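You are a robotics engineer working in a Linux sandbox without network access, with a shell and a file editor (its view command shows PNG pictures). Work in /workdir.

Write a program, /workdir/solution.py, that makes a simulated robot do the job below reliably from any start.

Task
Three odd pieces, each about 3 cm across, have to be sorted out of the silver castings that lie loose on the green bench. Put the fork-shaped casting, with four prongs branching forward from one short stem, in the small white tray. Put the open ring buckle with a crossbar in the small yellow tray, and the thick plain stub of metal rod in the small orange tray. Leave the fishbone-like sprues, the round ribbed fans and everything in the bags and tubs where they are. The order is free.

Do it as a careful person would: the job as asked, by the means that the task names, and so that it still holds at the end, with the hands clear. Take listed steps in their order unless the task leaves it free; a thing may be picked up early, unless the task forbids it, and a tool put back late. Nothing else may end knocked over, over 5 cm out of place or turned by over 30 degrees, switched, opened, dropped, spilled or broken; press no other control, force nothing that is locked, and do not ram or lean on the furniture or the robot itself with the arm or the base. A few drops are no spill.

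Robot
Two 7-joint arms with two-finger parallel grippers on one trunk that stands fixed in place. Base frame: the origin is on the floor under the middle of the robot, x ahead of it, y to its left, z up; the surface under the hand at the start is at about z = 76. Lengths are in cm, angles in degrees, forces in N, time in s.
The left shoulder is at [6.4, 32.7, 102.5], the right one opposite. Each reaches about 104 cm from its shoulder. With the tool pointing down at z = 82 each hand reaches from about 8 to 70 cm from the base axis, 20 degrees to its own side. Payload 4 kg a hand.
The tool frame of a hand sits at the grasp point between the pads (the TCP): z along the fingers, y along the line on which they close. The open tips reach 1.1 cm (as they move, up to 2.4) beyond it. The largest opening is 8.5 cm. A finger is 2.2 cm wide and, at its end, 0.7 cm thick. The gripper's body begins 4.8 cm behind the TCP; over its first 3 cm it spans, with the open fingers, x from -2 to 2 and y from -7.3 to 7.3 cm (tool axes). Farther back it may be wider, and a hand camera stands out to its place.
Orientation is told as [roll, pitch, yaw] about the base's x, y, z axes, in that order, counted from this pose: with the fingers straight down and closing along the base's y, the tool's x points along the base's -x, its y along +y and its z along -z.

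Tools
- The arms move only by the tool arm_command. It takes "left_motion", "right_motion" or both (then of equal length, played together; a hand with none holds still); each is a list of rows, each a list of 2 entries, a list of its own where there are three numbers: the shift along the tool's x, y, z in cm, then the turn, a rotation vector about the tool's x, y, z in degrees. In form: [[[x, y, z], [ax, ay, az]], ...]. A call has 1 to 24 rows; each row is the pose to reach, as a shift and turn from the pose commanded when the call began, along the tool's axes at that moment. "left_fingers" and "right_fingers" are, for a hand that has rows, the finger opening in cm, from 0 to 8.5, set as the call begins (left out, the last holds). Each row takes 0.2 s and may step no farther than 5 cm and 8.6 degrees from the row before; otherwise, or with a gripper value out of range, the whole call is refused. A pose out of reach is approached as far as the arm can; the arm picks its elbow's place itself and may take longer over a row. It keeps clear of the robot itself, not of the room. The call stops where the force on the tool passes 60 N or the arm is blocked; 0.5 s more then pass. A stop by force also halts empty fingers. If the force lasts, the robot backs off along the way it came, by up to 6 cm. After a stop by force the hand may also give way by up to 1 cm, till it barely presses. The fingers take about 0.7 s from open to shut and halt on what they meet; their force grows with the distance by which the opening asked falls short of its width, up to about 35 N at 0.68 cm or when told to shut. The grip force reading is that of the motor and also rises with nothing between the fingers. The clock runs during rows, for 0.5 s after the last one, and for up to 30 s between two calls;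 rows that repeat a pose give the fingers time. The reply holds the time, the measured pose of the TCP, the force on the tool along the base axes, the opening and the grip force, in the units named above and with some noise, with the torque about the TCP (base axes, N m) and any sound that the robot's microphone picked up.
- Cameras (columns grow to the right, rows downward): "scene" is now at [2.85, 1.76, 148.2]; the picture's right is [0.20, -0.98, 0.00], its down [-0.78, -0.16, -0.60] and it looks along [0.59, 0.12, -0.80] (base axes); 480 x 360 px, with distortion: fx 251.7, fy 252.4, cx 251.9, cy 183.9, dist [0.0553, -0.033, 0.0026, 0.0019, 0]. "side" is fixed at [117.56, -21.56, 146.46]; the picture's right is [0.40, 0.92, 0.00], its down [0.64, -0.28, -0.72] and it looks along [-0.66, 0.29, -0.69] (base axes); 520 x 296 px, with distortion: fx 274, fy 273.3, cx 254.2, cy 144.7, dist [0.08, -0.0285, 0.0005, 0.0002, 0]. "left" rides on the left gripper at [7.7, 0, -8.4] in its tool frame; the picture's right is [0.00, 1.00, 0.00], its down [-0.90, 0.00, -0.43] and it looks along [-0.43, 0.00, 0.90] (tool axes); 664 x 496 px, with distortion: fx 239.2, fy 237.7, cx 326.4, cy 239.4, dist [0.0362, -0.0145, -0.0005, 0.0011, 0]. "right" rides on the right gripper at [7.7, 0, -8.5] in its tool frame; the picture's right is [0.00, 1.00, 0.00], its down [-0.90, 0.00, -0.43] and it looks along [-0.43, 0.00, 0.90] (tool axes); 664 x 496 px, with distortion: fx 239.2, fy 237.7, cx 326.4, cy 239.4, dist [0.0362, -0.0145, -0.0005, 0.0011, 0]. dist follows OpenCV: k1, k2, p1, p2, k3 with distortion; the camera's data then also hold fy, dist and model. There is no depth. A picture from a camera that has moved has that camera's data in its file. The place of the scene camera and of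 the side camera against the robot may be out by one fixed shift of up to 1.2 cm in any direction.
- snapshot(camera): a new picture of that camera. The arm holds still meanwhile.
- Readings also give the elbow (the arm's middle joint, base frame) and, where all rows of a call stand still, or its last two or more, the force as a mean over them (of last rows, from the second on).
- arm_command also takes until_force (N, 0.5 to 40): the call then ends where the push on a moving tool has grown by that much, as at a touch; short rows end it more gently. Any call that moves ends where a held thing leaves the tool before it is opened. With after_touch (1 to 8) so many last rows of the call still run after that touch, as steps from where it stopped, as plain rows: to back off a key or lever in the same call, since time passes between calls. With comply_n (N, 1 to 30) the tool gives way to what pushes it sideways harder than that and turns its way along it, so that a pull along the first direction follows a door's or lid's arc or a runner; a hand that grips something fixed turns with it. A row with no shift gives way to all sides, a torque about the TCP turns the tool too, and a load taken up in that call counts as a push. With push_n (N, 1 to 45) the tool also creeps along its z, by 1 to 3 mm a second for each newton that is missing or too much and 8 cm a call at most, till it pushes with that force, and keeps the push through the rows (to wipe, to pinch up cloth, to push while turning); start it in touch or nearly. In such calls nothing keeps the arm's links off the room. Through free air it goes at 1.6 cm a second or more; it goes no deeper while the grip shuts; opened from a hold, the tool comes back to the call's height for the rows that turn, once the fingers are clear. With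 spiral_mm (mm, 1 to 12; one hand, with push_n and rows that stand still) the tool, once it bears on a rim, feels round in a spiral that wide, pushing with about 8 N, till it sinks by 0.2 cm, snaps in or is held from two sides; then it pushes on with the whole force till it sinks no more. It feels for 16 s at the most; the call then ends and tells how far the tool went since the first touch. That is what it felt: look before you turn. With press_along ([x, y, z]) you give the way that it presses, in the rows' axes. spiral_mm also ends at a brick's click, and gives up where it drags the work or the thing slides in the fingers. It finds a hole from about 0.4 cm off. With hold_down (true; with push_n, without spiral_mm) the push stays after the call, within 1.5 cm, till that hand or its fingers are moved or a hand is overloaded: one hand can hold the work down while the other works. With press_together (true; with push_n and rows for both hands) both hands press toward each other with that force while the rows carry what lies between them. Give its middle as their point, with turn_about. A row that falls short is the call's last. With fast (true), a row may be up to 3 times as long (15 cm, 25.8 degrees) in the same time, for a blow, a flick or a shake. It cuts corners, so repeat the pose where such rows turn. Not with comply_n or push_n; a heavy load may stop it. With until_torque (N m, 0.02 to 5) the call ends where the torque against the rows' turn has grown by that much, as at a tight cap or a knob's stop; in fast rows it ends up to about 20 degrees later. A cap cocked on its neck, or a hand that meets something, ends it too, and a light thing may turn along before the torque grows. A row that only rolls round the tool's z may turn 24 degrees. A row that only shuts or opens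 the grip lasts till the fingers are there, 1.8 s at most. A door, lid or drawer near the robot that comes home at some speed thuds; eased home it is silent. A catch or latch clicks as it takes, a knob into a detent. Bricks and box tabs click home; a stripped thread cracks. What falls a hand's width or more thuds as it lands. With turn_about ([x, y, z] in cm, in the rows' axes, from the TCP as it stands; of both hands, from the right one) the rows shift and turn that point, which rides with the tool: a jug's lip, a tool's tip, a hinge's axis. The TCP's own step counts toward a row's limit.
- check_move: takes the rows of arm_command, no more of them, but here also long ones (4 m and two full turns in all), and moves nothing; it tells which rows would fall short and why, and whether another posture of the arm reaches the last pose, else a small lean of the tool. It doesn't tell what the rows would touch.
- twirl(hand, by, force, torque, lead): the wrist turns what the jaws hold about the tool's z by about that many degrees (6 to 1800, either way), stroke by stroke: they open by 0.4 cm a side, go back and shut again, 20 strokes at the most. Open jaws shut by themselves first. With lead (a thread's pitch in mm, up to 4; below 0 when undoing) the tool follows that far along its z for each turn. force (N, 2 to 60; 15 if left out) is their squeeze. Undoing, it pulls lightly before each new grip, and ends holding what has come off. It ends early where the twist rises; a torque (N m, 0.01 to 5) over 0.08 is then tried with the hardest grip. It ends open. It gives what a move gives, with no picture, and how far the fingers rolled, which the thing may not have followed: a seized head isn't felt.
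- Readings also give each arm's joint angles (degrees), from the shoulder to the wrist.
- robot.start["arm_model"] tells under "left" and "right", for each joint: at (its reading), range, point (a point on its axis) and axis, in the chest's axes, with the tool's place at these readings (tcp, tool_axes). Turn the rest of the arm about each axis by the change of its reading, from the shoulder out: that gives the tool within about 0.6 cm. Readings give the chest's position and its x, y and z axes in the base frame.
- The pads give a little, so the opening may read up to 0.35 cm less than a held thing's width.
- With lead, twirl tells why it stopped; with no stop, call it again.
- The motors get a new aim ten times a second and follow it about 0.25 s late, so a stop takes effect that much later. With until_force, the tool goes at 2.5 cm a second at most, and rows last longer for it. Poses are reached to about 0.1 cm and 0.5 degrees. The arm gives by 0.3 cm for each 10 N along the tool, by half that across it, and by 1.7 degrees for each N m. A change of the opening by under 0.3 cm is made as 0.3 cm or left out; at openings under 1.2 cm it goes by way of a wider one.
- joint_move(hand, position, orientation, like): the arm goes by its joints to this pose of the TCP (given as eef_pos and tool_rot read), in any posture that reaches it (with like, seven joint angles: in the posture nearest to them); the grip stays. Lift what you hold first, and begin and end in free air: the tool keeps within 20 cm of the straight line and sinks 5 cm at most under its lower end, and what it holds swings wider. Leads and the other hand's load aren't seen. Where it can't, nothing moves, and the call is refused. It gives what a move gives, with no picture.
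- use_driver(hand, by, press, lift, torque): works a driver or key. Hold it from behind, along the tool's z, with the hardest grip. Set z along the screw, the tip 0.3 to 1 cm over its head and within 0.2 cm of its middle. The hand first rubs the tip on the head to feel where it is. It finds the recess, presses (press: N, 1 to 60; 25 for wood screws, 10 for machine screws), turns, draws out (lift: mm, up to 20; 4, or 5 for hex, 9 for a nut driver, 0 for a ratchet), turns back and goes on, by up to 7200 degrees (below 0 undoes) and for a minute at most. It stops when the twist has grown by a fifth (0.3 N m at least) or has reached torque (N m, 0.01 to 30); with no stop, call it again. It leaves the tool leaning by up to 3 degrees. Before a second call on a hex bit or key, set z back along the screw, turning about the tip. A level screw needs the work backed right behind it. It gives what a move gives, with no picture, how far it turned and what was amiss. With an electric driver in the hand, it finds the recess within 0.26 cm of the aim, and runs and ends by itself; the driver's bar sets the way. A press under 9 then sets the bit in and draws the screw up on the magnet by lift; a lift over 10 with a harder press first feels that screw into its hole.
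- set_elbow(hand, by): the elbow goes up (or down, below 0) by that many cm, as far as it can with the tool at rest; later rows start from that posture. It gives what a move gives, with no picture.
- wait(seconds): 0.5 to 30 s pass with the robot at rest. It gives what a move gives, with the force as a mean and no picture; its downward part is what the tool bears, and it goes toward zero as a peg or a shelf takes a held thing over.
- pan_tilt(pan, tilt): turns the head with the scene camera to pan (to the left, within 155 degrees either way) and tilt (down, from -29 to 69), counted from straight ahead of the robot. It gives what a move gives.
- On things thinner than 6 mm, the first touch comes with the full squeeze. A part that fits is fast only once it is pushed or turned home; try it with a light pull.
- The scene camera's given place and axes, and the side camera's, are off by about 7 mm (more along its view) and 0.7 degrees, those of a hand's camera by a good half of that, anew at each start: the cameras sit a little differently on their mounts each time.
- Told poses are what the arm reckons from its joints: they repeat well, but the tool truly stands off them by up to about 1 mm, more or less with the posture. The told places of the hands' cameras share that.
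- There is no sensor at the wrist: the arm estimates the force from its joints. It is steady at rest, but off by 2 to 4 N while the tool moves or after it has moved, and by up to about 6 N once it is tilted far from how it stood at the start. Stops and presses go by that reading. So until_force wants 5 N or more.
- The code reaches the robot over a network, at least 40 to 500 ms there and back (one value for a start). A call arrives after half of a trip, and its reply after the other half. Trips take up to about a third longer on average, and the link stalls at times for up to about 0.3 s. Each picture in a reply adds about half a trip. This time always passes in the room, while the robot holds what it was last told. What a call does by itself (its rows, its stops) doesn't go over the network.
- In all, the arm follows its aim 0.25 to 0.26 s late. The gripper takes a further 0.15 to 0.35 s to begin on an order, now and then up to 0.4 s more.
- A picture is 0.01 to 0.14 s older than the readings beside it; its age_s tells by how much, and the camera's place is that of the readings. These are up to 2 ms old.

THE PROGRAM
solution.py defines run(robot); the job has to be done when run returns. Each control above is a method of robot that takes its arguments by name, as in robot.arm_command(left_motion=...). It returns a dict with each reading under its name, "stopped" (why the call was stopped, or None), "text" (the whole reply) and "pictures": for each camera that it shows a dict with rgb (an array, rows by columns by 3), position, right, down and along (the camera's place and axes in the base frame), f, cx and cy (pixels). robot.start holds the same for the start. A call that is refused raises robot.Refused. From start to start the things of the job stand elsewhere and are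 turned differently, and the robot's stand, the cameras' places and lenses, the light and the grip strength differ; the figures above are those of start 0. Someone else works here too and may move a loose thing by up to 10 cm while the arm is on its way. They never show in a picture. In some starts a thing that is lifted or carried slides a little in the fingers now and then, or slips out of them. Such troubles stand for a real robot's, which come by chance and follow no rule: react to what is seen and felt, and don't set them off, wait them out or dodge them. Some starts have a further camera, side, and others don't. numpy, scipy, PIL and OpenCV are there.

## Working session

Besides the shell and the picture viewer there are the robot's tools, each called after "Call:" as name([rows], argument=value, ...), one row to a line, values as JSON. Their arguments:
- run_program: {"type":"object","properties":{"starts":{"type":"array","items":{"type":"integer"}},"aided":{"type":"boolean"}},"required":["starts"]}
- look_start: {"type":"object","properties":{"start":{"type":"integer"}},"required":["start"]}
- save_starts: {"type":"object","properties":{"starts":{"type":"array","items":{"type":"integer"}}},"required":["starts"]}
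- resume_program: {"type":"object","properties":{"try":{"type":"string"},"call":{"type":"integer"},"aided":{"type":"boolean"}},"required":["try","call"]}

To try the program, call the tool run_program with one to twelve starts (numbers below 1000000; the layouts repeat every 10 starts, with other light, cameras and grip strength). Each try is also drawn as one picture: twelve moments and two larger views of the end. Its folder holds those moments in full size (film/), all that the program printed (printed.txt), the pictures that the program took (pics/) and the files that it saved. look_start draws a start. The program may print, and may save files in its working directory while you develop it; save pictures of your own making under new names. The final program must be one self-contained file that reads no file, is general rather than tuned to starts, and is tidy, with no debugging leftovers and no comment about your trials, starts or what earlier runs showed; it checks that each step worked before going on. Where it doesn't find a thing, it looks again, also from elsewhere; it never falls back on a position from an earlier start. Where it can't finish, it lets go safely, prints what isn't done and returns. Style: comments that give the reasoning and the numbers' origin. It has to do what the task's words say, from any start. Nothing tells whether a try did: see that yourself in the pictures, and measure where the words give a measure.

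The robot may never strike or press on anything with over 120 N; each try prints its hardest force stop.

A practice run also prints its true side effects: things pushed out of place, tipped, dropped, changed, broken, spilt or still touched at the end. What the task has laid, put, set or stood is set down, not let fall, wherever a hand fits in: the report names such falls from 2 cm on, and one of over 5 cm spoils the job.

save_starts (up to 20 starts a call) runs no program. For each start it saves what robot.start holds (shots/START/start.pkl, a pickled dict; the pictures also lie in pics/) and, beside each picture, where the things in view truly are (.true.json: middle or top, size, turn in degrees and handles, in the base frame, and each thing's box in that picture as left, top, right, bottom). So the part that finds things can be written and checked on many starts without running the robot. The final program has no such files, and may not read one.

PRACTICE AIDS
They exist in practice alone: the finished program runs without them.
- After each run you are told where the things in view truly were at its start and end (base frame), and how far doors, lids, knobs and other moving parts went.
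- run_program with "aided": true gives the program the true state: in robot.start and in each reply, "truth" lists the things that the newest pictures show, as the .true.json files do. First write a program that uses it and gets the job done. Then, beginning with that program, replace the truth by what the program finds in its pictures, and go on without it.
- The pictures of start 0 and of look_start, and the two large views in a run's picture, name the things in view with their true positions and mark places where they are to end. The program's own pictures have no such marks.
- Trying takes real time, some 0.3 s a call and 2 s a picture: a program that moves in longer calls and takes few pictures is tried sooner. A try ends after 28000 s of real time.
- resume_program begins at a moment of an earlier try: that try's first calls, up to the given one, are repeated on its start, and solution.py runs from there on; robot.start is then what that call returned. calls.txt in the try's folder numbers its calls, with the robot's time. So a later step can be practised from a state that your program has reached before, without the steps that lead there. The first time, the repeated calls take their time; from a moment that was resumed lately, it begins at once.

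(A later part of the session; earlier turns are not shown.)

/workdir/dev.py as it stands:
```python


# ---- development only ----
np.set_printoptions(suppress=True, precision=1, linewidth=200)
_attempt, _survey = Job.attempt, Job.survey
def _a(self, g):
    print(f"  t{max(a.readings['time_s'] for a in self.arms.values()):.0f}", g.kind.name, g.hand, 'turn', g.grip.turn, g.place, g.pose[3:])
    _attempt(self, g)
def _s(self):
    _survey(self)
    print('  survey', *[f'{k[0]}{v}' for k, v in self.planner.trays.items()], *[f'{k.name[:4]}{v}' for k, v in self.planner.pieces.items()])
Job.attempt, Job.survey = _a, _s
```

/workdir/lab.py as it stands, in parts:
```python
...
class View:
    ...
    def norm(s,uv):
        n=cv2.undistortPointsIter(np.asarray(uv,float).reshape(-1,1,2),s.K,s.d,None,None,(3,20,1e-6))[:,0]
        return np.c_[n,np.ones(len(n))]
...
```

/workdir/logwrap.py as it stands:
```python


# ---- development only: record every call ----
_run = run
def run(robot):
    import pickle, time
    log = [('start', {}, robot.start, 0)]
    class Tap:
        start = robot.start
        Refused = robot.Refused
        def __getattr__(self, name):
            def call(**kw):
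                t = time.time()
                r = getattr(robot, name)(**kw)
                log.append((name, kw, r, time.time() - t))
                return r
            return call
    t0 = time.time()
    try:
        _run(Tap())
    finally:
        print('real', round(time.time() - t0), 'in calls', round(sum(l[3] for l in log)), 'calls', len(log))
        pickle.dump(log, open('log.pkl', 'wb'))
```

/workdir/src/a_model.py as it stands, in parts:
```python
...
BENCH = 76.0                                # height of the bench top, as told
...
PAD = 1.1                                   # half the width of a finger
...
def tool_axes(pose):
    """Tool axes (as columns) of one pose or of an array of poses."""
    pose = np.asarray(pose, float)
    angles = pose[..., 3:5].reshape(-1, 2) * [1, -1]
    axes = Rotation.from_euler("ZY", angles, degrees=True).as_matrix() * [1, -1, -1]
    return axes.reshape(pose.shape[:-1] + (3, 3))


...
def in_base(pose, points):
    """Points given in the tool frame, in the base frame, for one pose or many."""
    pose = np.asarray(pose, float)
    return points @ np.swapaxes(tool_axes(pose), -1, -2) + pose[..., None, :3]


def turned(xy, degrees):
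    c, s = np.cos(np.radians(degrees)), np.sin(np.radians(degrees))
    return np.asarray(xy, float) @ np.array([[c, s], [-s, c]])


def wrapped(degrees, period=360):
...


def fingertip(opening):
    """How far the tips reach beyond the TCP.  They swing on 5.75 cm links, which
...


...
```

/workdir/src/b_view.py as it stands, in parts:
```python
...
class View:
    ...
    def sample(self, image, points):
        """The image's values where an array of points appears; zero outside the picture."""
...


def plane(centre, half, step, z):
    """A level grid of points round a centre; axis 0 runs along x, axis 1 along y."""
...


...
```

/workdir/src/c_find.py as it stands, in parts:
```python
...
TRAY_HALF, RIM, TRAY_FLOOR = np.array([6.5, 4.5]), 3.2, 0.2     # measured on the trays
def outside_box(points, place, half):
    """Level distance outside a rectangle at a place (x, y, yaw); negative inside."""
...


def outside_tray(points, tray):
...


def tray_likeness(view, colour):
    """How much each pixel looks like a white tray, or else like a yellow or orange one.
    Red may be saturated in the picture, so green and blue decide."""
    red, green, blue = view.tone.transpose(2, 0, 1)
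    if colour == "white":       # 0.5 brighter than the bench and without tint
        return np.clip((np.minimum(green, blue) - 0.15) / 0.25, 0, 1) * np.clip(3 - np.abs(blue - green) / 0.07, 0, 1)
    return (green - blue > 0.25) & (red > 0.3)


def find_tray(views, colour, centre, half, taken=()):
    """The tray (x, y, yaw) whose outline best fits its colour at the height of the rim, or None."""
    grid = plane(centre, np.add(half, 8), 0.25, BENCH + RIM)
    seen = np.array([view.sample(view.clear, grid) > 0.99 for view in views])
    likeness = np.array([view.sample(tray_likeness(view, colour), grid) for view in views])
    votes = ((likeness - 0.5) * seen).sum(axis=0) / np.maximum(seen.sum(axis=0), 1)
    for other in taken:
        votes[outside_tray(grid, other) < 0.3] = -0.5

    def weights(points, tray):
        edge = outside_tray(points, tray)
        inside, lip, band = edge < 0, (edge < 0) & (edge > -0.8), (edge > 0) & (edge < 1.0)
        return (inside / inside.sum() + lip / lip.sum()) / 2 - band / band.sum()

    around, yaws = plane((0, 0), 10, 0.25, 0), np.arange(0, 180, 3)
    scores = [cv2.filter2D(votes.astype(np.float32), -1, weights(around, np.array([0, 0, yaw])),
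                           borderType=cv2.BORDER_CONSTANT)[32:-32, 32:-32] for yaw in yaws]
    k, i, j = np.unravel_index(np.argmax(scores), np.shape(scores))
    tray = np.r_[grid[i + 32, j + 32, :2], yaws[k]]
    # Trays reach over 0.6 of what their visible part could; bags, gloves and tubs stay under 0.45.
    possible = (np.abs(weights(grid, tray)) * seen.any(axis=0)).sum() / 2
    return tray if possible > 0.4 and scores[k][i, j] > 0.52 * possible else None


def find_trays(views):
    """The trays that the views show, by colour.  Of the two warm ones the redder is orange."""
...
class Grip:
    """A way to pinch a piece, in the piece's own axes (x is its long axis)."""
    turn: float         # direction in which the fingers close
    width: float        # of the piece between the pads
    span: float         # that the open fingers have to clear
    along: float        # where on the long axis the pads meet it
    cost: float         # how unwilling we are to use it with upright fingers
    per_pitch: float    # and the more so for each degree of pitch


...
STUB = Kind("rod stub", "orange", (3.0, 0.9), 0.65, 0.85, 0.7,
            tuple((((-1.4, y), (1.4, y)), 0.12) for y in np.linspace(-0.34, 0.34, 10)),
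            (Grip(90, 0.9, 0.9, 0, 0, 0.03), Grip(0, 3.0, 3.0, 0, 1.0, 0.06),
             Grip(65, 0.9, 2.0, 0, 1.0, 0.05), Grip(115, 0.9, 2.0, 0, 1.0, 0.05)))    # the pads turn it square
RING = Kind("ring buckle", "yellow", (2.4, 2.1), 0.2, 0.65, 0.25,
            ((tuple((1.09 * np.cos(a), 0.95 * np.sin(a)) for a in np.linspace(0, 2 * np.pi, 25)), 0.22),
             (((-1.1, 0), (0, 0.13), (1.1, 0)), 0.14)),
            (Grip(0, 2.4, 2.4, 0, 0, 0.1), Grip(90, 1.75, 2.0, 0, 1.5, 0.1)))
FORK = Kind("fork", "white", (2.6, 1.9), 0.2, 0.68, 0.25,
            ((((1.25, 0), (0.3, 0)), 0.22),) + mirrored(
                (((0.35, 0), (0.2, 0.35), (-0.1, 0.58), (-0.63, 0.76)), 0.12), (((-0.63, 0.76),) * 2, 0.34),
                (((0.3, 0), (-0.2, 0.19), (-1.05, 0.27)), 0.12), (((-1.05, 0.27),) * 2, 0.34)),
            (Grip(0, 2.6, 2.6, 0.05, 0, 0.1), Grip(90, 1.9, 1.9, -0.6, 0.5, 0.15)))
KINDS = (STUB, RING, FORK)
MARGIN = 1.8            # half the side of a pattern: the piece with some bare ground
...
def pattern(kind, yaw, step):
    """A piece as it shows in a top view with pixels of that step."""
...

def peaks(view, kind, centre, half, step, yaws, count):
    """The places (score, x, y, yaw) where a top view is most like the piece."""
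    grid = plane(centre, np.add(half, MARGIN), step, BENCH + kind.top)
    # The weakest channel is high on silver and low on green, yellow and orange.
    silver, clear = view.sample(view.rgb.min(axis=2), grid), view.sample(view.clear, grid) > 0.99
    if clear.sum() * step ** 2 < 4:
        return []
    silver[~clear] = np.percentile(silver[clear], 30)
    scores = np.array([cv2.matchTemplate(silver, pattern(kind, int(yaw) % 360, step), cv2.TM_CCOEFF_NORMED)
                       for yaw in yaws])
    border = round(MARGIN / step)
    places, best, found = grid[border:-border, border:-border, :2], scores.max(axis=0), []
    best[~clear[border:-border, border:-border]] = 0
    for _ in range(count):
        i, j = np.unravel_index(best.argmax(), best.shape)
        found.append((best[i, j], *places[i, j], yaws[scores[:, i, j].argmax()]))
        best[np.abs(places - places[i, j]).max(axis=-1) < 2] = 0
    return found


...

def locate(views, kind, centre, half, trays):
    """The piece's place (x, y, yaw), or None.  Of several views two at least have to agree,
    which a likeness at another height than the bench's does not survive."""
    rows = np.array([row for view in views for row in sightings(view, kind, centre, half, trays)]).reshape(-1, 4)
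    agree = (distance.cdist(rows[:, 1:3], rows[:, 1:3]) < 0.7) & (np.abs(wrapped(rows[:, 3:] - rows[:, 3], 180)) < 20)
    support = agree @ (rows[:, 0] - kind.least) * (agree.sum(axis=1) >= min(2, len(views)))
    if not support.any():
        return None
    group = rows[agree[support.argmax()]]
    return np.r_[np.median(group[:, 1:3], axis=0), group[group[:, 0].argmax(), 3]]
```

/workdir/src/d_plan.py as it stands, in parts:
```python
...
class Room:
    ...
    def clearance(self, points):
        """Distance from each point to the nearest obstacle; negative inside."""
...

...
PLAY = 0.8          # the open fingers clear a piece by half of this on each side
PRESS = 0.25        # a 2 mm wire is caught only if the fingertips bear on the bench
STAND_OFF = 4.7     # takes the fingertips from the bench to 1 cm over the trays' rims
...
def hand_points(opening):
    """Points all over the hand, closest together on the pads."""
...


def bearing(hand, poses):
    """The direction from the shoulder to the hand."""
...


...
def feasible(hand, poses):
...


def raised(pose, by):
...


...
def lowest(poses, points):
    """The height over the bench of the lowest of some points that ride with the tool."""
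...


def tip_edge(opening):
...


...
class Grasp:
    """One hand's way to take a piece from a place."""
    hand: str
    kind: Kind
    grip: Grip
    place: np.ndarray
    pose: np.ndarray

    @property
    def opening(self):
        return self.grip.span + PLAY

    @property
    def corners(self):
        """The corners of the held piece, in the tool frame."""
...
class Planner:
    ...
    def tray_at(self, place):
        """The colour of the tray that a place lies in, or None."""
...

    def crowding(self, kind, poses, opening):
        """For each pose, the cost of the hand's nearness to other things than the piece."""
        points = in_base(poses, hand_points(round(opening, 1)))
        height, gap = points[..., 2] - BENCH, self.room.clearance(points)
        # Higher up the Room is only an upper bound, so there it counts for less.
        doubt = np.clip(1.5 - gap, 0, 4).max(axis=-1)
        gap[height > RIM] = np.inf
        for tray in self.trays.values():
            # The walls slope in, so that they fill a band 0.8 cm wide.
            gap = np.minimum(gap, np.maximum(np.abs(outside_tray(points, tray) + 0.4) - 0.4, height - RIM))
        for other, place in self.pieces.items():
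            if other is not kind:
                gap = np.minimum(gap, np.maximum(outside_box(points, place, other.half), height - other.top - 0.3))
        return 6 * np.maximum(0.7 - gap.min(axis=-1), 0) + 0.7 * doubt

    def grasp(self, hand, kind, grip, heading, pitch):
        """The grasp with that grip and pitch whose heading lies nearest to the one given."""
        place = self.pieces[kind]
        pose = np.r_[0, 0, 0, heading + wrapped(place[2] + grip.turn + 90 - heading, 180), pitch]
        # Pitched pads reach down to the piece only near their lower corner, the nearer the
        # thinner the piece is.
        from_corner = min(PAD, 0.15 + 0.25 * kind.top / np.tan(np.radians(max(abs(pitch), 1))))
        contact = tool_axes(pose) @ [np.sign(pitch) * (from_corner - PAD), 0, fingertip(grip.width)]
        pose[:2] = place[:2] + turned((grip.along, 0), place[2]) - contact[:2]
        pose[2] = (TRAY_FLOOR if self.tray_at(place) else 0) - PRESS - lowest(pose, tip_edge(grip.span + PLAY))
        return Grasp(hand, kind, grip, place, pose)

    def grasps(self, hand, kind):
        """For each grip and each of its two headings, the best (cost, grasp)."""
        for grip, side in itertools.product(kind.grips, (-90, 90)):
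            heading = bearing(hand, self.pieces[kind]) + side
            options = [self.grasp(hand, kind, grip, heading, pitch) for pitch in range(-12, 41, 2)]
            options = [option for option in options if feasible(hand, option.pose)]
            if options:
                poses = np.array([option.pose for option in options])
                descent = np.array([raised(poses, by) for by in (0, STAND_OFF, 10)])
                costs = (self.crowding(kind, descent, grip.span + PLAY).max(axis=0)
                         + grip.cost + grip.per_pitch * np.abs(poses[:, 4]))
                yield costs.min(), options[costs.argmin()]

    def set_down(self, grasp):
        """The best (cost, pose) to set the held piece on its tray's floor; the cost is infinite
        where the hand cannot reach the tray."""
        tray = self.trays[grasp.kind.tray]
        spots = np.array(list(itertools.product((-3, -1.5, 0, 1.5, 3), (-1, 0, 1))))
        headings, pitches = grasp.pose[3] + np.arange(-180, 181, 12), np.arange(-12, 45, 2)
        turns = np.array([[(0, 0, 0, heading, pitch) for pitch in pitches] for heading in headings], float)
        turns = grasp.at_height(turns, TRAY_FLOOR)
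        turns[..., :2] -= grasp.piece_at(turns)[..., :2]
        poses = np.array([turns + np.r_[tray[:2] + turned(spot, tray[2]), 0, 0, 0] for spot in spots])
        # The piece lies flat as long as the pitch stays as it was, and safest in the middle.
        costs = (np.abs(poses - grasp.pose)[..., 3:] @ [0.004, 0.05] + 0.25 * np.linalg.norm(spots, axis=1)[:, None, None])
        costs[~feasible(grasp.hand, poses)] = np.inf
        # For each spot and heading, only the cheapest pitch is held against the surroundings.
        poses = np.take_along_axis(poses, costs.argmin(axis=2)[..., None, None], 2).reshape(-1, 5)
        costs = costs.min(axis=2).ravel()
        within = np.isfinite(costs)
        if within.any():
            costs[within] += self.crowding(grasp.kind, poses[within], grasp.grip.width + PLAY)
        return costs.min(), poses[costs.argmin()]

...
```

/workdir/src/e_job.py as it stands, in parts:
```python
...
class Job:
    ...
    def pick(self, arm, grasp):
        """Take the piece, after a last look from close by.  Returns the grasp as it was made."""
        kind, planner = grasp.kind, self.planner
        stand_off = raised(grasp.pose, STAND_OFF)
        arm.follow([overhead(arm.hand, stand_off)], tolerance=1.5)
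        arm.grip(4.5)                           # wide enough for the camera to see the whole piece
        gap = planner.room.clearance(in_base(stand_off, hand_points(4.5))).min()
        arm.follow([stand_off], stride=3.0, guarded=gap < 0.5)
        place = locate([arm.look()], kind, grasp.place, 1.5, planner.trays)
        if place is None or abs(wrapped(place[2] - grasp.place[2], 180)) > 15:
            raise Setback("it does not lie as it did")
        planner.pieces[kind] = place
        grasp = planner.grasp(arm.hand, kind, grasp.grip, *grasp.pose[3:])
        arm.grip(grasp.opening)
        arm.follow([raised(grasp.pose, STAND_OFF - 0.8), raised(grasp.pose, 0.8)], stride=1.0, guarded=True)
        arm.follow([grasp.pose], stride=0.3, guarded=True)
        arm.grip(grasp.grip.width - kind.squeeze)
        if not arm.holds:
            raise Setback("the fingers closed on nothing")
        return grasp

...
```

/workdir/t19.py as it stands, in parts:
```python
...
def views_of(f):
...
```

```bash
cd /workdir && python - <<'E'
s=open('src/c_find.py').read()
s=s.replace('''    if colour == "white":       # 0.5 brighter than the bench and without tint
        return np.clip((np.minimum(green, blue) - 0.15) / 0.25, 0, 1) * np.clip(3 - np.abs(blue - green) / 0.07, 0, 1)''',
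'''    if colour == "white":       # without the bags' blue tint; its red is 1.1, or 0.4 in the hand's shadow
        return np.clip((red - 0.1) / 0.7, 0, 1) * np.clip(3 - np.abs(blue - green) / 0.05, 0, 1)''')
s=s.replace('''    Red may be saturated in the picture, so green and blue decide."""''','''    Red may be saturated in the picture, so the tint is taken from green and blue."""''')
s=s.replace('''    # Trays reach over 0.6 of what their visible part could; bags, gloves and tubs stay under 0.45.
''','''    # Trays reach 0.7 of what their visible part could; bags, gloves and tubs stay under 0.45.
''')
s=s.replace("return tray if possible > 0.4 and scores[k][i, j] > 0.52 * possible else None","return tray if scores[k][i, j] > max(0.55 * possible, 0.38) else None")
old=s[s.index('def peaks('):s.index('def locate(')]
new='''def peaks(view, image, kind, centre, half, step, yaws, count):
    """The places (score, x, y, yaw) where the image, seen from above, is most like the piece."""
    grid = plane(centre, np.add(half, MARGIN), step, BENCH + kind.top)
    top, clear = view.sample(image, grid), view.sample(view.clear, grid) > 0.99
    if clear.sum() * step ** 2 < 4:
        return []
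    top[~clear] = np.percentile(top[clear], 30)
    scores = np.array([cv2.matchTemplate(top, pattern(kind, yaw % 360, step), cv2.TM_CCOEFF_NORMED) for yaw in yaws])
    border = round(MARGIN / step)
    places, best, found = grid[border:-border, border:-border, :2], scores.max(axis=0), []
    best[~clear[border:-border, border:-border]] = 0
    for _ in range(count):
        i, j = np.unravel_index(best.argmax(), best.shape)
        found.append((best[i, j], *places[i, j], yaws[scores[:, i, j].argmax()]))
        best[np.abs(places - places[i, j]).max(axis=-1) < 2] = 0
    return found


def matches(view, image, kind, centre, half):
    """Search coarsely, then finely.  Gives the score, the place (x, y, yaw), the contrast of the
    metal to the ground round it, and the share of that ground that is bare bench."""
    for coarse, x, y, yaw in peaks(view, image, kind, centre, half, 0.15, range(0, 360, 15), 4):
        if coarse > 0.45:
            for score, x, y, yaw in peaks(view, image, kind, (x, y), 0.24, 0.04, range(yaw - 12, yaw + 13, 2), 1):
                grid, drawn = plane((x, y), MARGIN, 0.04, BENCH + kind.top), pattern(kind, yaw % 360, 0.04)
                clear, tone = view.sample(view.clear, grid) > 0.99, view.sample(view.tone.min(axis=2), grid)
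                metal, ground = clear & (drawn > 170), clear & (drawn < 0.1)
                if metal.sum() > 0.6 * (drawn > 170).sum() and ground.any():
                    yield (score, np.array([x, y, yaw]), tone[metal].mean() - tone[ground].mean(),
                           view.sample(view.bare, grid)[ground].mean())


def sightings(view, kind, centre, half, trays):
    """Where the view shows the piece lying by itself, as rows of (score, x, y, yaw)."""
    # The weakest channel is high on silver and low on green, yellow and orange.
    silver = view.rgb.min(axis=2)
    for score, place, contrast, bare in matches(view, silver, kind, centre, half):
        # A streak has too little contrast; what lies in a bag or a tub has no bench round it.
        alone = bare > 0.3 or any(outside_tray(place, tray) < -0.8 for tray in trays.values())
        if score > kind.least and contrast > 0.2 and alone:
            yield score, *place
    # Against white, silver is the darker, and its highlights cost it about 0.2 of its score.
    if kind.tray == "white" and "white" in trays:
        for score, place, contrast, _ in matches(view, 255 - silver, kind, trays["white"], TRAY_HALF[0]):
            sought = (np.abs(place[:2] - centre[:2]) < half).all() and outside_tray(place, trays["white"]) < -1.2
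            if score + 0.2 > kind.least and contrast < -0.1 and sought:
                yield score + 0.2, *place


'''
s=s.replace(old,new)
s=s.replace("    width: float        # of the piece between the pads","    width: float        # that the fingers read when they hold it")
s=s.replace("(Grip(0, 2.4, 2.4, 0, 0, 0.1), Grip(90, 1.75, 2.0, 0, 1.5, 0.1))","(Grip(0, 2.35, 2.4, 0, 0, 0.1), Grip(90, 1.72, 2.0, 0, 1.0, 0.1))")
s=s.replace("(Grip(0, 2.6, 2.6, 0.05, 0, 0.1), Grip(90, 1.9, 1.9, -0.6, 0.5, 0.15))","(Grip(0, 2.5, 2.6, 0.05, 0, 0.1), Grip(90, 1.8, 1.9, -0.6, 1.0, 0.3))")
s=s.replace('0.2, 0.65, 0.25,','0.2, 0.65, 0.3,').replace('0.2, 0.68, 0.25,','0.2, 0.68, 0.3,')
open('src/c_find.py','w').write(s)

s=open('src/d_plan.py').read()
old=s[s.index('    def crowding('):s.index('    def set_down(')]
new='''    def crowding(self, kind, poses, opening):
        """For each pose, the cost of the hand's nearness to other things than the piece."""
        points = in_base(poses, hand_points(round(opening, 1)))
        height, hull = points[..., 2] - BENCH, self.room.clearance(points)
        # The trays' walls slope in, so that they fill a band 0.8 cm wide.
        gaps = [np.maximum(np.abs(outside_tray(points, tray) + 0.4) - 0.4, height - RIM) for tray in self.trays.values()]
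        gaps += [np.maximum(outside_box(points, place, other.half), height - other.top - 0.3)
                 for other, place in self.pieces.items() if other is not kind]
        known, low = np.min(gaps, axis=(0, -1)), np.where(height < RIM, hull, np.inf).min(axis=-1)
        # A tray or a piece is surely met; the Room is an upper bound, and high up a loose one.
        return (np.interp(known, (-0.4, 0.1, 0.8), (40, 4, 0)) + np.interp(low, (-3, 0.7), (20, 0))
                + np.interp(hull.min(axis=-1), (-2.5, 1.5), (3, 0)))

    def grasp(self, hand, kind, grip, heading, pitch, shift):
        """The grasp with that grip and pitch whose heading lies nearest to the one given.
        The shift moves the piece from the pads' middle toward one of their edges."""
        place = self.pieces[kind]
        pose = np.r_[0, 0, 0, heading + wrapped(place[2] + grip.turn + 90 - heading, 180), pitch]
        # Pitched pads reach down to the piece only near their lower corner, the nearer the
        # thinner the piece is.
        from_corner = min(PAD, 0.15 + 0.25 * kind.top / np.tan(np.radians(max(abs(pitch), 1))))
        contact = tool_axes(pose) @ [np.sign(pitch) * (from_corner - PAD) + shift, 0, fingertip(grip.width)]
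        pose[:2] = place[:2] + turned((grip.along, 0), place[2]) - contact[:2]
        pose[2] = (TRAY_FLOOR if self.tray_at(place) else 0) - PRESS - lowest(pose, tip_edge(grip.span + PLAY))
        return Grasp(hand, kind, grip, shift, place, pose)

    def grasps(self, hand, kind):
        """For each grip and each of its two headings, the best (cost, grasp)."""
        variants = [(pitch, 0) for pitch in range(-12, 41, 2)] + [(0, shift) for shift in (-0.7, -0.35, 0.35, 0.7)]
        for grip, side in itertools.product(kind.grips, (-90, 90)):
            heading = bearing(hand, self.pieces[kind]) + side
            options = [self.grasp(hand, kind, grip, heading, *variant) for variant in variants]
            options = [option for option in options if feasible(hand, option.pose)]
            if options:
                poses = np.array([option.pose for option in options])
                descent = np.array([raised(poses, by) for by in (0, STAND_OFF, 10)])
                costs = self.crowding(kind, descent, grip.span + PLAY).max(axis=0) + grip.cost
                costs += [grip.per_pitch * abs(option.pose[4]) + 2 * option.shift ** 2 for option in options]
                yield costs.min(), options[costs.argmin()]

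'''
s=s.replace(old,new).replace("    grip: Grip\n    place","    grip: Grip\n    shift: float\n    place")
open('src/d_plan.py','w').write(s)
s=open('src/e_job.py').read()
s=s.replace("grasp.grip, *grasp.pose[3:])","grasp.grip, *grasp.pose[3:], grasp.shift)")
open('src/e_job.py','w').write(s)
E
cat > t21.py <<'E'
from t19 import *
np.set_printoptions(suppress=True,linewidth=220,precision=2)
K={'stub':STUB,'ring':RING,'fork':FORK}
for f in ('runs/007_start3','runs/007_start28'):
    S,V,TT=views_of(f); tr=find_trays(S); print(f,tr)
    pickle.dump((S,V,TT,tr),open(f+'/views.pkl','wb'))
    w=[];e=[]
    for i,v in V.items():
        inside='fork' in TT[i] and outside_tray(TT[i]['fork'],tr['white'])<0
        for s,p,c,b in matches(v,255-v.rgb.min(2),FORK,tr['white'],6.5):
            if outside_tray(p,tr['white'])<-1.2 and not (inside and TT[i]['fork'][2]>77): (w if inside and np.linalg.norm(p[:2]-TT[i]['fork'][:2])<1 else e).append((s,c,i))
    print(' true',np.array(w).T,'\n false',np.array(sorted(e)[::-1][:6]).T)
    for i,v in V.items():
        if v.tool[0][2]<85:
            for n,k in K.items():
                if n in TT[i] and np.linalg.norm(TT[i][n][:2]-v.tool[0][:2])<3 and TT[i][n][2]<77:
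                    m=sorted(matches(v,v.rgb.min(2),k,TT[i][n],1.5),key=lambda m:-m[0])[:1]
                    print('  ',i,n,[(round(float(s),2),p[:2]-TT[i][n][:2],wrapped(p[2]-TT[i][n][3],180).round(),round(float(c),2),round(float(b),2)) for s,p,c,b in m],locate([v],k,TT[i][n],1.5,tr) is not None)
E
time python t21.py
```

```text
runs/007_start3 {'white': array([42.25, 17.75, 12.  ]), 'yellow': array([81.,  1., 90.]), 'orange': array([ 79., -13.,   0.])}
 true [] 
 false []
   28 stub [(0.97, array([0.04, 0.04]), np.float64(-1.0), 0.51, 1.0)] True
   40 stub [(0.97, array([0.  , 0.08]), np.float64(-1.0), 0.96, 0.0)] True
   46 ring [(0.95, array([ 0.  , -0.08]), np.float64(-1.0), 0.39, 1.0)] True
   58 ring [(0.96, array([ 0.  , -0.11]), np.float64(1.0), 0.78, 0.0)] True
   63 fork [(0.94, array([0., 0.]), np.float64(0.0), 0.36, 1.0)] True
   84 fork [(0.93, array([-0.04, -0.04]), np.float64(-1.0), 0.33, 1.0)] True
   106 fork [(0.93, array([0.08, 0.11]), np.float64(-1.0), 0.31, 1.0)] True
   128 fork [(0.91, array([ 0.  , -0.19]), np.float64(1.0), 0.56, 1.0)] True
   176 fork [] False
   187 fork [] False
   197 fork [(0.91, array([ 0.07, -0.19]), np.float64(2.0), 0.54, 1.0)] True
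   244 fork [] False
runs/007_start28 {'white': array([47.75, 15.25, 96.  ]), 'yellow': array([85.75, -2.  ,  0.  ]), 'orange': array([ 84., -13.,   0.])}
 true [[  0.52   0.65   0.6    0.66   0.64   0.59   0.58   0.68   0.58   0.68   0.56   0.56   0.64]
 [ -0.21  -0.22  -0.17  -0.26  -0.2   -0.14  -0.18  -0.27  -0.21  -0.23  -0.14  -0.18  -0.24]
 [320.   324.   326.   332.   334.   344.   346.   348.   357.   359.   368.   370.   372.  ]] 
 false [[ 0.49]
 [-0.12]
 [92.  ]]
   28 fork [(0.91, array([0.11, 0.08]), np.float64(-1.0), 0.39, 1.0)] True
   46 fork [(0.93, array([0.07, 0.  ]), np.float64(-2.0), 0.48, 1.0)] True
   59 stub [(0.95, array([0.04, 0.04]), np.float64(0.0), 0.56, 1.0)] True
   73 stub [(0.97, array([0.  , 0.07]), np.float64(-1.0), 1.23, 0.0)] True
   79 fork [(0.94, array([ 0.  , -0.26]), np.float64(0.0), 0.48, 1.0)] True
   92 fork [(0.92, array([ 0.04, -0.04]), np.float64(0.0), 0.48, 1.0)] True
   105 fork [(0.91, array([-0.08, -0.15]), np.float64(0.0), 0.51, 0.99)] True
   121 fork [(0.86, array([0.07, 0.04]), np.float64(0.0), 0.48, 0.98)] True
   142 fork [(0.79, array([ 0.  , -0.08]), np.float64(0.0), 0.47, 0.93)] True
   159 fork [(0.88, array([0.04, 0.  ]), np.float64(-1.0), 0.46, 0.97)] True
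   172 ring [(0.93, array([0.04, 0.08]), np.float64(1.0), 0.53, 1.0)] True
   186 ring [(0.89, array([0.08, 0.04]), np.float64(-1.0), 0.73, 0.0)] True
   192 fork [(0.84, array([-0.11, -0.11]), np.float64(-1.0), 0.42, 0.96)] True
   208 fork [(0.84, array([ 0.04, -0.04]), np.float64(-1.0), 0.41, 0.95)] True
   250 fork [(0.9, array([-0.04, -0.3 ]), np.float64(1.0), 0.45, 0.97)] True
   263 fork [(0.88, array([ 0.  , -0.04]), np.float64(1.0), 0.48, 0.97)] True
   275 fork [(0.83, array([0.08, 0.  ]), np.float64(1.0), 0.43, 0.97)] True
   292 fork [(0.85, array([-0.11, -0.11]), np.float64(-1.0), 0.45, 0.97)] True
   308 fork [(0.82, array([0.11, 0.04]), np.float64(0.0), 0.42, 0.97)] True
   320 fork [] True
real	0m43.913s
user	0m42.928s
sys	0m4.234s
```

```bash
cd /workdir && ls && cat build.sh && wc -l src/*.py dev.py logwrap.py && cat src/a_model.py src/b_view.py
```

```text
build.sh
cal.pkl
data.py
dev.py
exp1.py
exp2.py
exp3.py
feat.pkl
found.pkl
grips.py
lab.py
logwrap.py
m1.py
m2.py
obs.pkl
pic.py
pics
ref.pkl
runs
shots
show.py
solution.py
src
start0
t1.py
t10.py
t11.py
t12.py
t13.py
t14.py
t15.py
t16.py
t17.py
t18.py
t19.py
t2.py
t20.py
t21.py
t3.py
t4.py
t5.py
t6.py
t7.py
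t8.py
t9.py
view
#!/bin/sh
cd /workdir
python - "$1" <<'P'
import sys
parts=[open(f'src/{f}.py').read().strip('\n') for f in ('a_model','b_view','c_find','d_plan','e_job')]
s='\n\n\n'.join(parts)+'\n'
if sys.argv[1]=='dev': s+=open('dev.py').read()+open('logwrap.py').read()
open('solution.py','w').write(s)
P
python -c "import solution" && wc -l solution.py
   91 src/a_model.py
  167 src/b_view.py
  189 src/c_find.py
  269 src/d_plan.py
  278 src/e_job.py
   12 dev.py
   23 logwrap.py
 1029 total
"""Sort three odd castings into three trays.

The hand cameras survey the bench and are calibrated from their own pictures.
The pieces are found by their shapes, the trays by colour and outline, and the
free space by where bare bench shows through.  Each piece is then pinched at the
fingertips, carried low over bare bench, set down in its tray and looked at again.

Units: cm, degrees, N.  A hand's pose is (x, y, z, heading, pitch): heading is the
azimuth of its camera's side, pitch the lean of the fingers toward the heading.
"""
import contextlib
import functools
import itertools
from dataclasses import dataclass

import cv2
import numpy as np
from scipy import ndimage, optimize
from scipy.spatial import distance
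from scipy.spatial.transform import Rotation

# ---------------------------------------------------------------- the robot

BENCH = 76.0                                # height of the bench top, as told
HANDS = ("left", "right")
AREA_MIDDLE, AREA_HALF = (65.0, 0.0), (40.0, 45.0)   # the part of the bench that the hands reach
SHOULDER = {"left": np.array([6.0, 33.0, 102.5]), "right": np.array([6.0, -33.0, 102.5])}
WRIST = 31.0                                # wrist centre behind the TCP (arm model)
REACH = 71.5                                # shoulder to wrist, 2 cm short of a straight arm
TOOL_AT_ZERO = np.diag([-1.0, 1.0, -1.0])   # tool axes at roll = pitch = yaw = 0
PAD = 1.1                                   # half the width of a finger
OPEN = 8.5


def tool_axes(pose):
    """Tool axes (as columns) of one pose or of an array of poses."""
    pose = np.asarray(pose, float)
    angles = pose[..., 3:5].reshape(-1, 2) * [1, -1]
    axes = Rotation.from_euler("ZY", angles, degrees=True).as_matrix() * [1, -1, -1]
    return axes.reshape(pose.shape[:-1] + (3, 3))


def tool_frame(readings, hand):
    """The measured place and axes of a hand."""
    turn = Rotation.from_euler("xyz", readings[hand + "_tool_rot"], degrees=True)
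    return np.array(readings[hand + "_eef_pos"], float), turn.as_matrix() @ TOOL_AT_ZERO


def in_base(pose, points):
    """Points given in the tool frame, in the base frame, for one pose or many."""
    pose = np.asarray(pose, float)
    return points @ np.swapaxes(tool_axes(pose), -1, -2) + pose[..., None, :3]


def turned(xy, degrees):
    c, s = np.cos(np.radians(degrees)), np.sin(np.radians(degrees))
    return np.asarray(xy, float) @ np.array([[c, s], [-s, c]])


def wrapped(degrees, period=360):
    return (degrees + period / 2) % period - period / 2


def fingertip(opening):
    """How far the tips reach beyond the TCP.  They swing on 5.75 cm links, which
    gives the told 1.1 cm when open and 2.4 cm when shut."""
    return np.sqrt(5.75 ** 2 - (opening / 2 - 0.57) ** 2) - 3.3


def gripper_boxes(opening):
    """The hand as boxes (low corner, high corner) in the tool frame; the pads come first."""
    tip, half = fingertip(opening), opening / 2
    left = [((-PAD, half, tip - 3.8), (PAD, half + 0.75, tip)),
            ((-PAD, half + 0.7, tip - 5.5), (PAD, half + 1.4, tip - 1.6)),
            ((-1.4, half, -5.5), (1.4, half + 3.2, tip - 3.9)),
            ((-2.0, 0.0, -7.8), (2.0, 7.3, -4.8))]
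    boxes = []
    for low, high in left:
        boxes += [(low, high), ((low[0], -high[1], low[2]), (high[0], -low[1], high[2]))]
    boxes += [((-4.2, -4.2, -18.0), (4.2, 4.2, -7.8)),       # body
              ((4.0, -2.5, -12.0), (10.3, 2.5, -7.3))]       # camera
    return np.array(boxes)


def box_points(low, high, spacing):
    """Points on the faces of a box."""
    counts = [int(np.ceil((b - a) / spacing)) + 1 for a, b in zip(low, high)]
    points = np.array(list(itertools.product(*map(np.linspace, low, high, counts))))
    return points[(np.isclose(points, low) | np.isclose(points, high)).any(axis=1)]


# ---------------------------------------------------------------- pictures

class View:
    """A picture of a hand camera with its geometry."""

    def __init__(self, hand, picture, readings):
        self.hand = hand
        self.rgb = np.ascontiguousarray(picture["rgb"], np.uint8)
        self.lens = np.array([[picture["f"], 0, picture["cx"]],
                              [0, picture.get("fy", picture["f"]), picture["cy"]], [0, 0, 1]])
        self.dist = np.array(picture.get("dist", [0] * 5), float)
        u, _, v = np.linalg.svd(np.array([picture[k] for k in ("right", "down", "along")], float).T)
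        self.told = np.array(picture["position"], float), u @ v
        self.tool = tool_frame(readings, hand)
        self.opening = readings[hand + "_grip_width"]
        self.mount(np.zeros(6))
        self.clear = self.uncovered()
        self.tone = self.bare = None

    def adopt(self, error, bench_colour):
        """Apply the camera's calibration.  Colours are kept as logarithms relative to the
        bench's, which takes out the colour cast and the exposure."""
        self.mount(error)
        self.clear = self.uncovered()
        tone = np.log(cv2.GaussianBlur(self.rgb.astype(np.float32), (0, 0), 0.7) + 4) - bench_colour
        red, green, blue = tone.transpose(2, 0, 1)
        # Film over the bench is redder than the bench by 0.3, silver by 0.6.
        greenish = self.clear & (red - green < 0.2) & (np.abs(blue - green) < 0.22)
        self.tone = tone - (np.median(green[greenish]) if greenish.sum() > 5000 else 0)
        self.bare = greenish & (self.tone[..., 1] < 0.33)

    def mount(self, error):
        """Let the camera's mount be off by a shift and a turn in the camera's own axes."""
        position, axes = self.told
        self.position = position + axes @ error[:3]
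        self.axes = axes @ Rotation.from_rotvec(error[3:], degrees=True).as_matrix()

    def from_tool(self, points):
        return points @ self.tool[1].T + self.tool[0]

    def uncovered(self):
        """The pixels that the hand itself leaves clear."""
        covered = np.zeros(self.rgb.shape[:2], np.uint8)
        for low, high in gripper_boxes(self.opening)[:-2]:
            outline = self.project(self.from_tool(box_points(low - 0.1, high + 0.1, 2.0)))
            cv2.fillConvexPoly(covered, cv2.convexHull(outline.astype(np.int32)), 1)
        return covered == 0

    def project(self, points):
        local = (points - self.position) @ self.axes
        depth = np.maximum(local[..., 2], 1e-3)
        x, y = local[..., 0] / depth, local[..., 1] / depth
        r2 = np.minimum(x * x + y * y, 4)       # past the picture's corner the polynomial folds back
        k1, k2, p1, p2, k3 = self.dist
        gain = 1 + r2 * (k1 + r2 * (k2 + r2 * k3))
        u = x * gain + 2 * p1 * x * y + p2 * (r2 + 2 * x * x)
        v = y * gain + 2 * p2 * x * y + p1 * (r2 + 2 * y * y)
        return np.clip(np.stack([u, v], -1) * np.diag(self.lens)[:2] + self.lens[:2, 2], -9999, 9999)

    def sample(self, image, points):
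        """The image's values where an array of points appears; zero outside the picture."""
        uv = self.project(points).astype(np.float32)
        rows = uv.reshape(uv.shape[0], -1, 2)
        values = cv2.remap(image.astype(np.float32), rows[..., 0], rows[..., 1], cv2.INTER_LINEAR)
        return values.reshape(uv.shape[:-1] + image.shape[2:])


def plane(centre, half, step, z):
    """A level grid of points round a centre; axis 0 runs along x, axis 1 along y."""
    nx, ny = np.round(np.broadcast_to(half, 2) / step).astype(int)
    x, y = np.meshgrid(np.arange(-nx, nx + 1) * step, np.arange(-ny, ny + 1) * step, indexing="ij")
    return np.stack([x + centre[0], y + centre[1], np.full(x.shape, float(z))], -1)


def matched_lines(views):
    """For each pair of views, the sight lines (in camera axes) to the features that both show."""
    grid = plane(AREA_MIDDLE, AREA_HALF, 0.1, BENCH + 0.5)
    sift, features = cv2.SIFT_create(1500), {}
    for view in views:
        # Seen from above, a feature looks the same in every picture.
        top = view.sample(cv2.cvtColor(view.rgb, cv2.COLOR_RGB2GRAY), grid).astype(np.uint8)
        mask = cv2.erode((view.sample(view.clear, grid) > 0.99).astype(np.uint8), np.ones((13, 13)))
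        keys, looks = sift.detectAndCompute(top, mask)
        if len(keys) > 5:
            # OpenCV's keypoints lie a quarter of a pixel too far right and down.
            places = grid[0, 0] + 0.1 * np.array([[k.pt[1] - 0.25, k.pt[0] - 0.25, 0] for k in keys])
            lines = (places - view.position) @ view.axes
            features[view] = places, looks, lines / np.linalg.norm(lines, axis=1, keepdims=True)
    pairs = []
    for one, two in itertools.combinations(features, 2):
        (places1, looks1, lines1), (places2, looks2, lines2) = features[one], features[two]
        near = (distance.cdist(places1, places2) < 3.5).astype(np.uint8)
        matches = [(m[0].queryIdx, m[0].trainIdx) for m in cv2.BFMatcher().knnMatch(looks1, looks2, 2, near)
                   if len(m) == 2 and m[0].distance < min(250, 0.7 * m[1].distance)]
        if len(matches) > 5:
            i, j = np.array(matches).T
            pairs.append((one, two, lines1[i], lines2[j]))
    return pairs


def fingertip_misses(views):
    """By how many pixels the two fingertips miss their modelled places in one hand's pictures.
    Summed over the pictures, the fingers' edges stand out from the changing background."""
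    edges = 0
    for view in views:
        smooth = cv2.GaussianBlur(np.sqrt(view.rgb.astype(np.float32)), (0, 0), 0.8)
        edges += np.minimum([np.linalg.norm(cv2.Sobel(smooth, -1, *d), axis=2) for d in ((1, 0), (0, 1))], 8)
    view, misses = views[0], []
    tip, half = fingertip(view.opening), view.opening / 2
    front = PAD - 0.26                          # the tip's corners look rounded
    outline = np.array([[(front, half + 0.1, tip), (front, half + 0.65, tip)],
                        [(front - 0.2, half, tip), (0.2 - front, half, tip)]])
    shifts = plane((0, 0), 12, 0.25, 0)[..., :2]
    for side in (-1, 1):
        score = 0
        for start, end in view.project(view.from_tool(outline * [1, side, 1])):
            normal = np.abs(end - start)[::-1] / np.linalg.norm(end - start)
            across = np.tensordot(normal, edges, 1).astype(np.float32)
            for pixel in np.linspace(start, end, 12):
                score += cv2.remap(across, (shifts + pixel).astype(np.float32), None, cv2.INTER_CUBIC)
        misses.append(shifts.reshape(-1, 2)[score.argmax()])
    return np.array(misses)


def calibrate(views):
    """Each hand camera sits some millimetres off its told place, too much for a 2 mm wire.
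    Find the mount errors with which sight lines to the same feature meet, and correct
    the views by them."""
    pairs = matched_lines(views)

    def mount_all(errors):
        for view in views:
            view.mount(errors.reshape(2, 6)[HANDS.index(view.hand)])

    def misses(errors):
        mount_all(errors)
        out = [errors / 0.4]                    # the told size of the errors, cm and degrees
        for one, two, a, b in pairs:
            a, b, base = a @ one.axes.T, b @ two.axes.T, two.position - one.position
            across_a, across_b, normal = np.cross(base, a), np.cross(base, b), np.cross(a, b)
            angle = (across_a * b).sum(1) / np.sqrt((across_a ** 2 + across_b ** 2).sum(1))
            height = one.position[2] + a[:, 2] * (across_b * normal).sum(1) / (normal ** 2).sum(1)
            # The arm's 1 mm makes 0.003 rad.  Angles say little about depth, but most
            # features belong to loose castings and so lie some 5 mm over the bench.
            out += [angle / 0.003, (height - BENCH - 0.5) / 0.8]
        return np.concatenate(out)

    errors = optimize.least_squares(misses, np.zeros(12), loss="soft_l1", ftol=1e-4).x.reshape(2, 6)
    mount_all(errors)
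    # What counts in the end is where a piece lies against the fingers, so shift each
    # camera by the last millimetre or two till its own fingertips appear in place.
    for hand, error in zip(HANDS, errors):
        own = [view for view in views if view.hand == hand and view.opening > OPEN - 0.1]
        depth = (own[0].from_tool(np.array([PAD, 0, fingertip(OPEN)])) - own[0].position) @ own[0].axes[:, 2]
        error[:2] -= fingertip_misses(own).mean(axis=0) * depth / own[0].lens[0, 0]
    mount_all(errors)
    return dict(zip(HANDS, errors))


def bench_colour(views):
    """The bench's colour in one camera: it is the greenest third of the work area,
    but for a little that is bluer still."""
    grid = plane(AREA_MIDDLE, AREA_HALF, 1.0, BENCH)
    colours = np.log(np.concatenate([v.sample(v.rgb, grid)[v.sample(v.clear, grid) > 0.99] for v in views]) + 4)
    greenness = colours @ [-2, 1, 1]
    low, high = np.percentile(greenness, [70, 90])
    return np.median(colours[(greenness >= low) & (greenness <= high)], axis=0)
```

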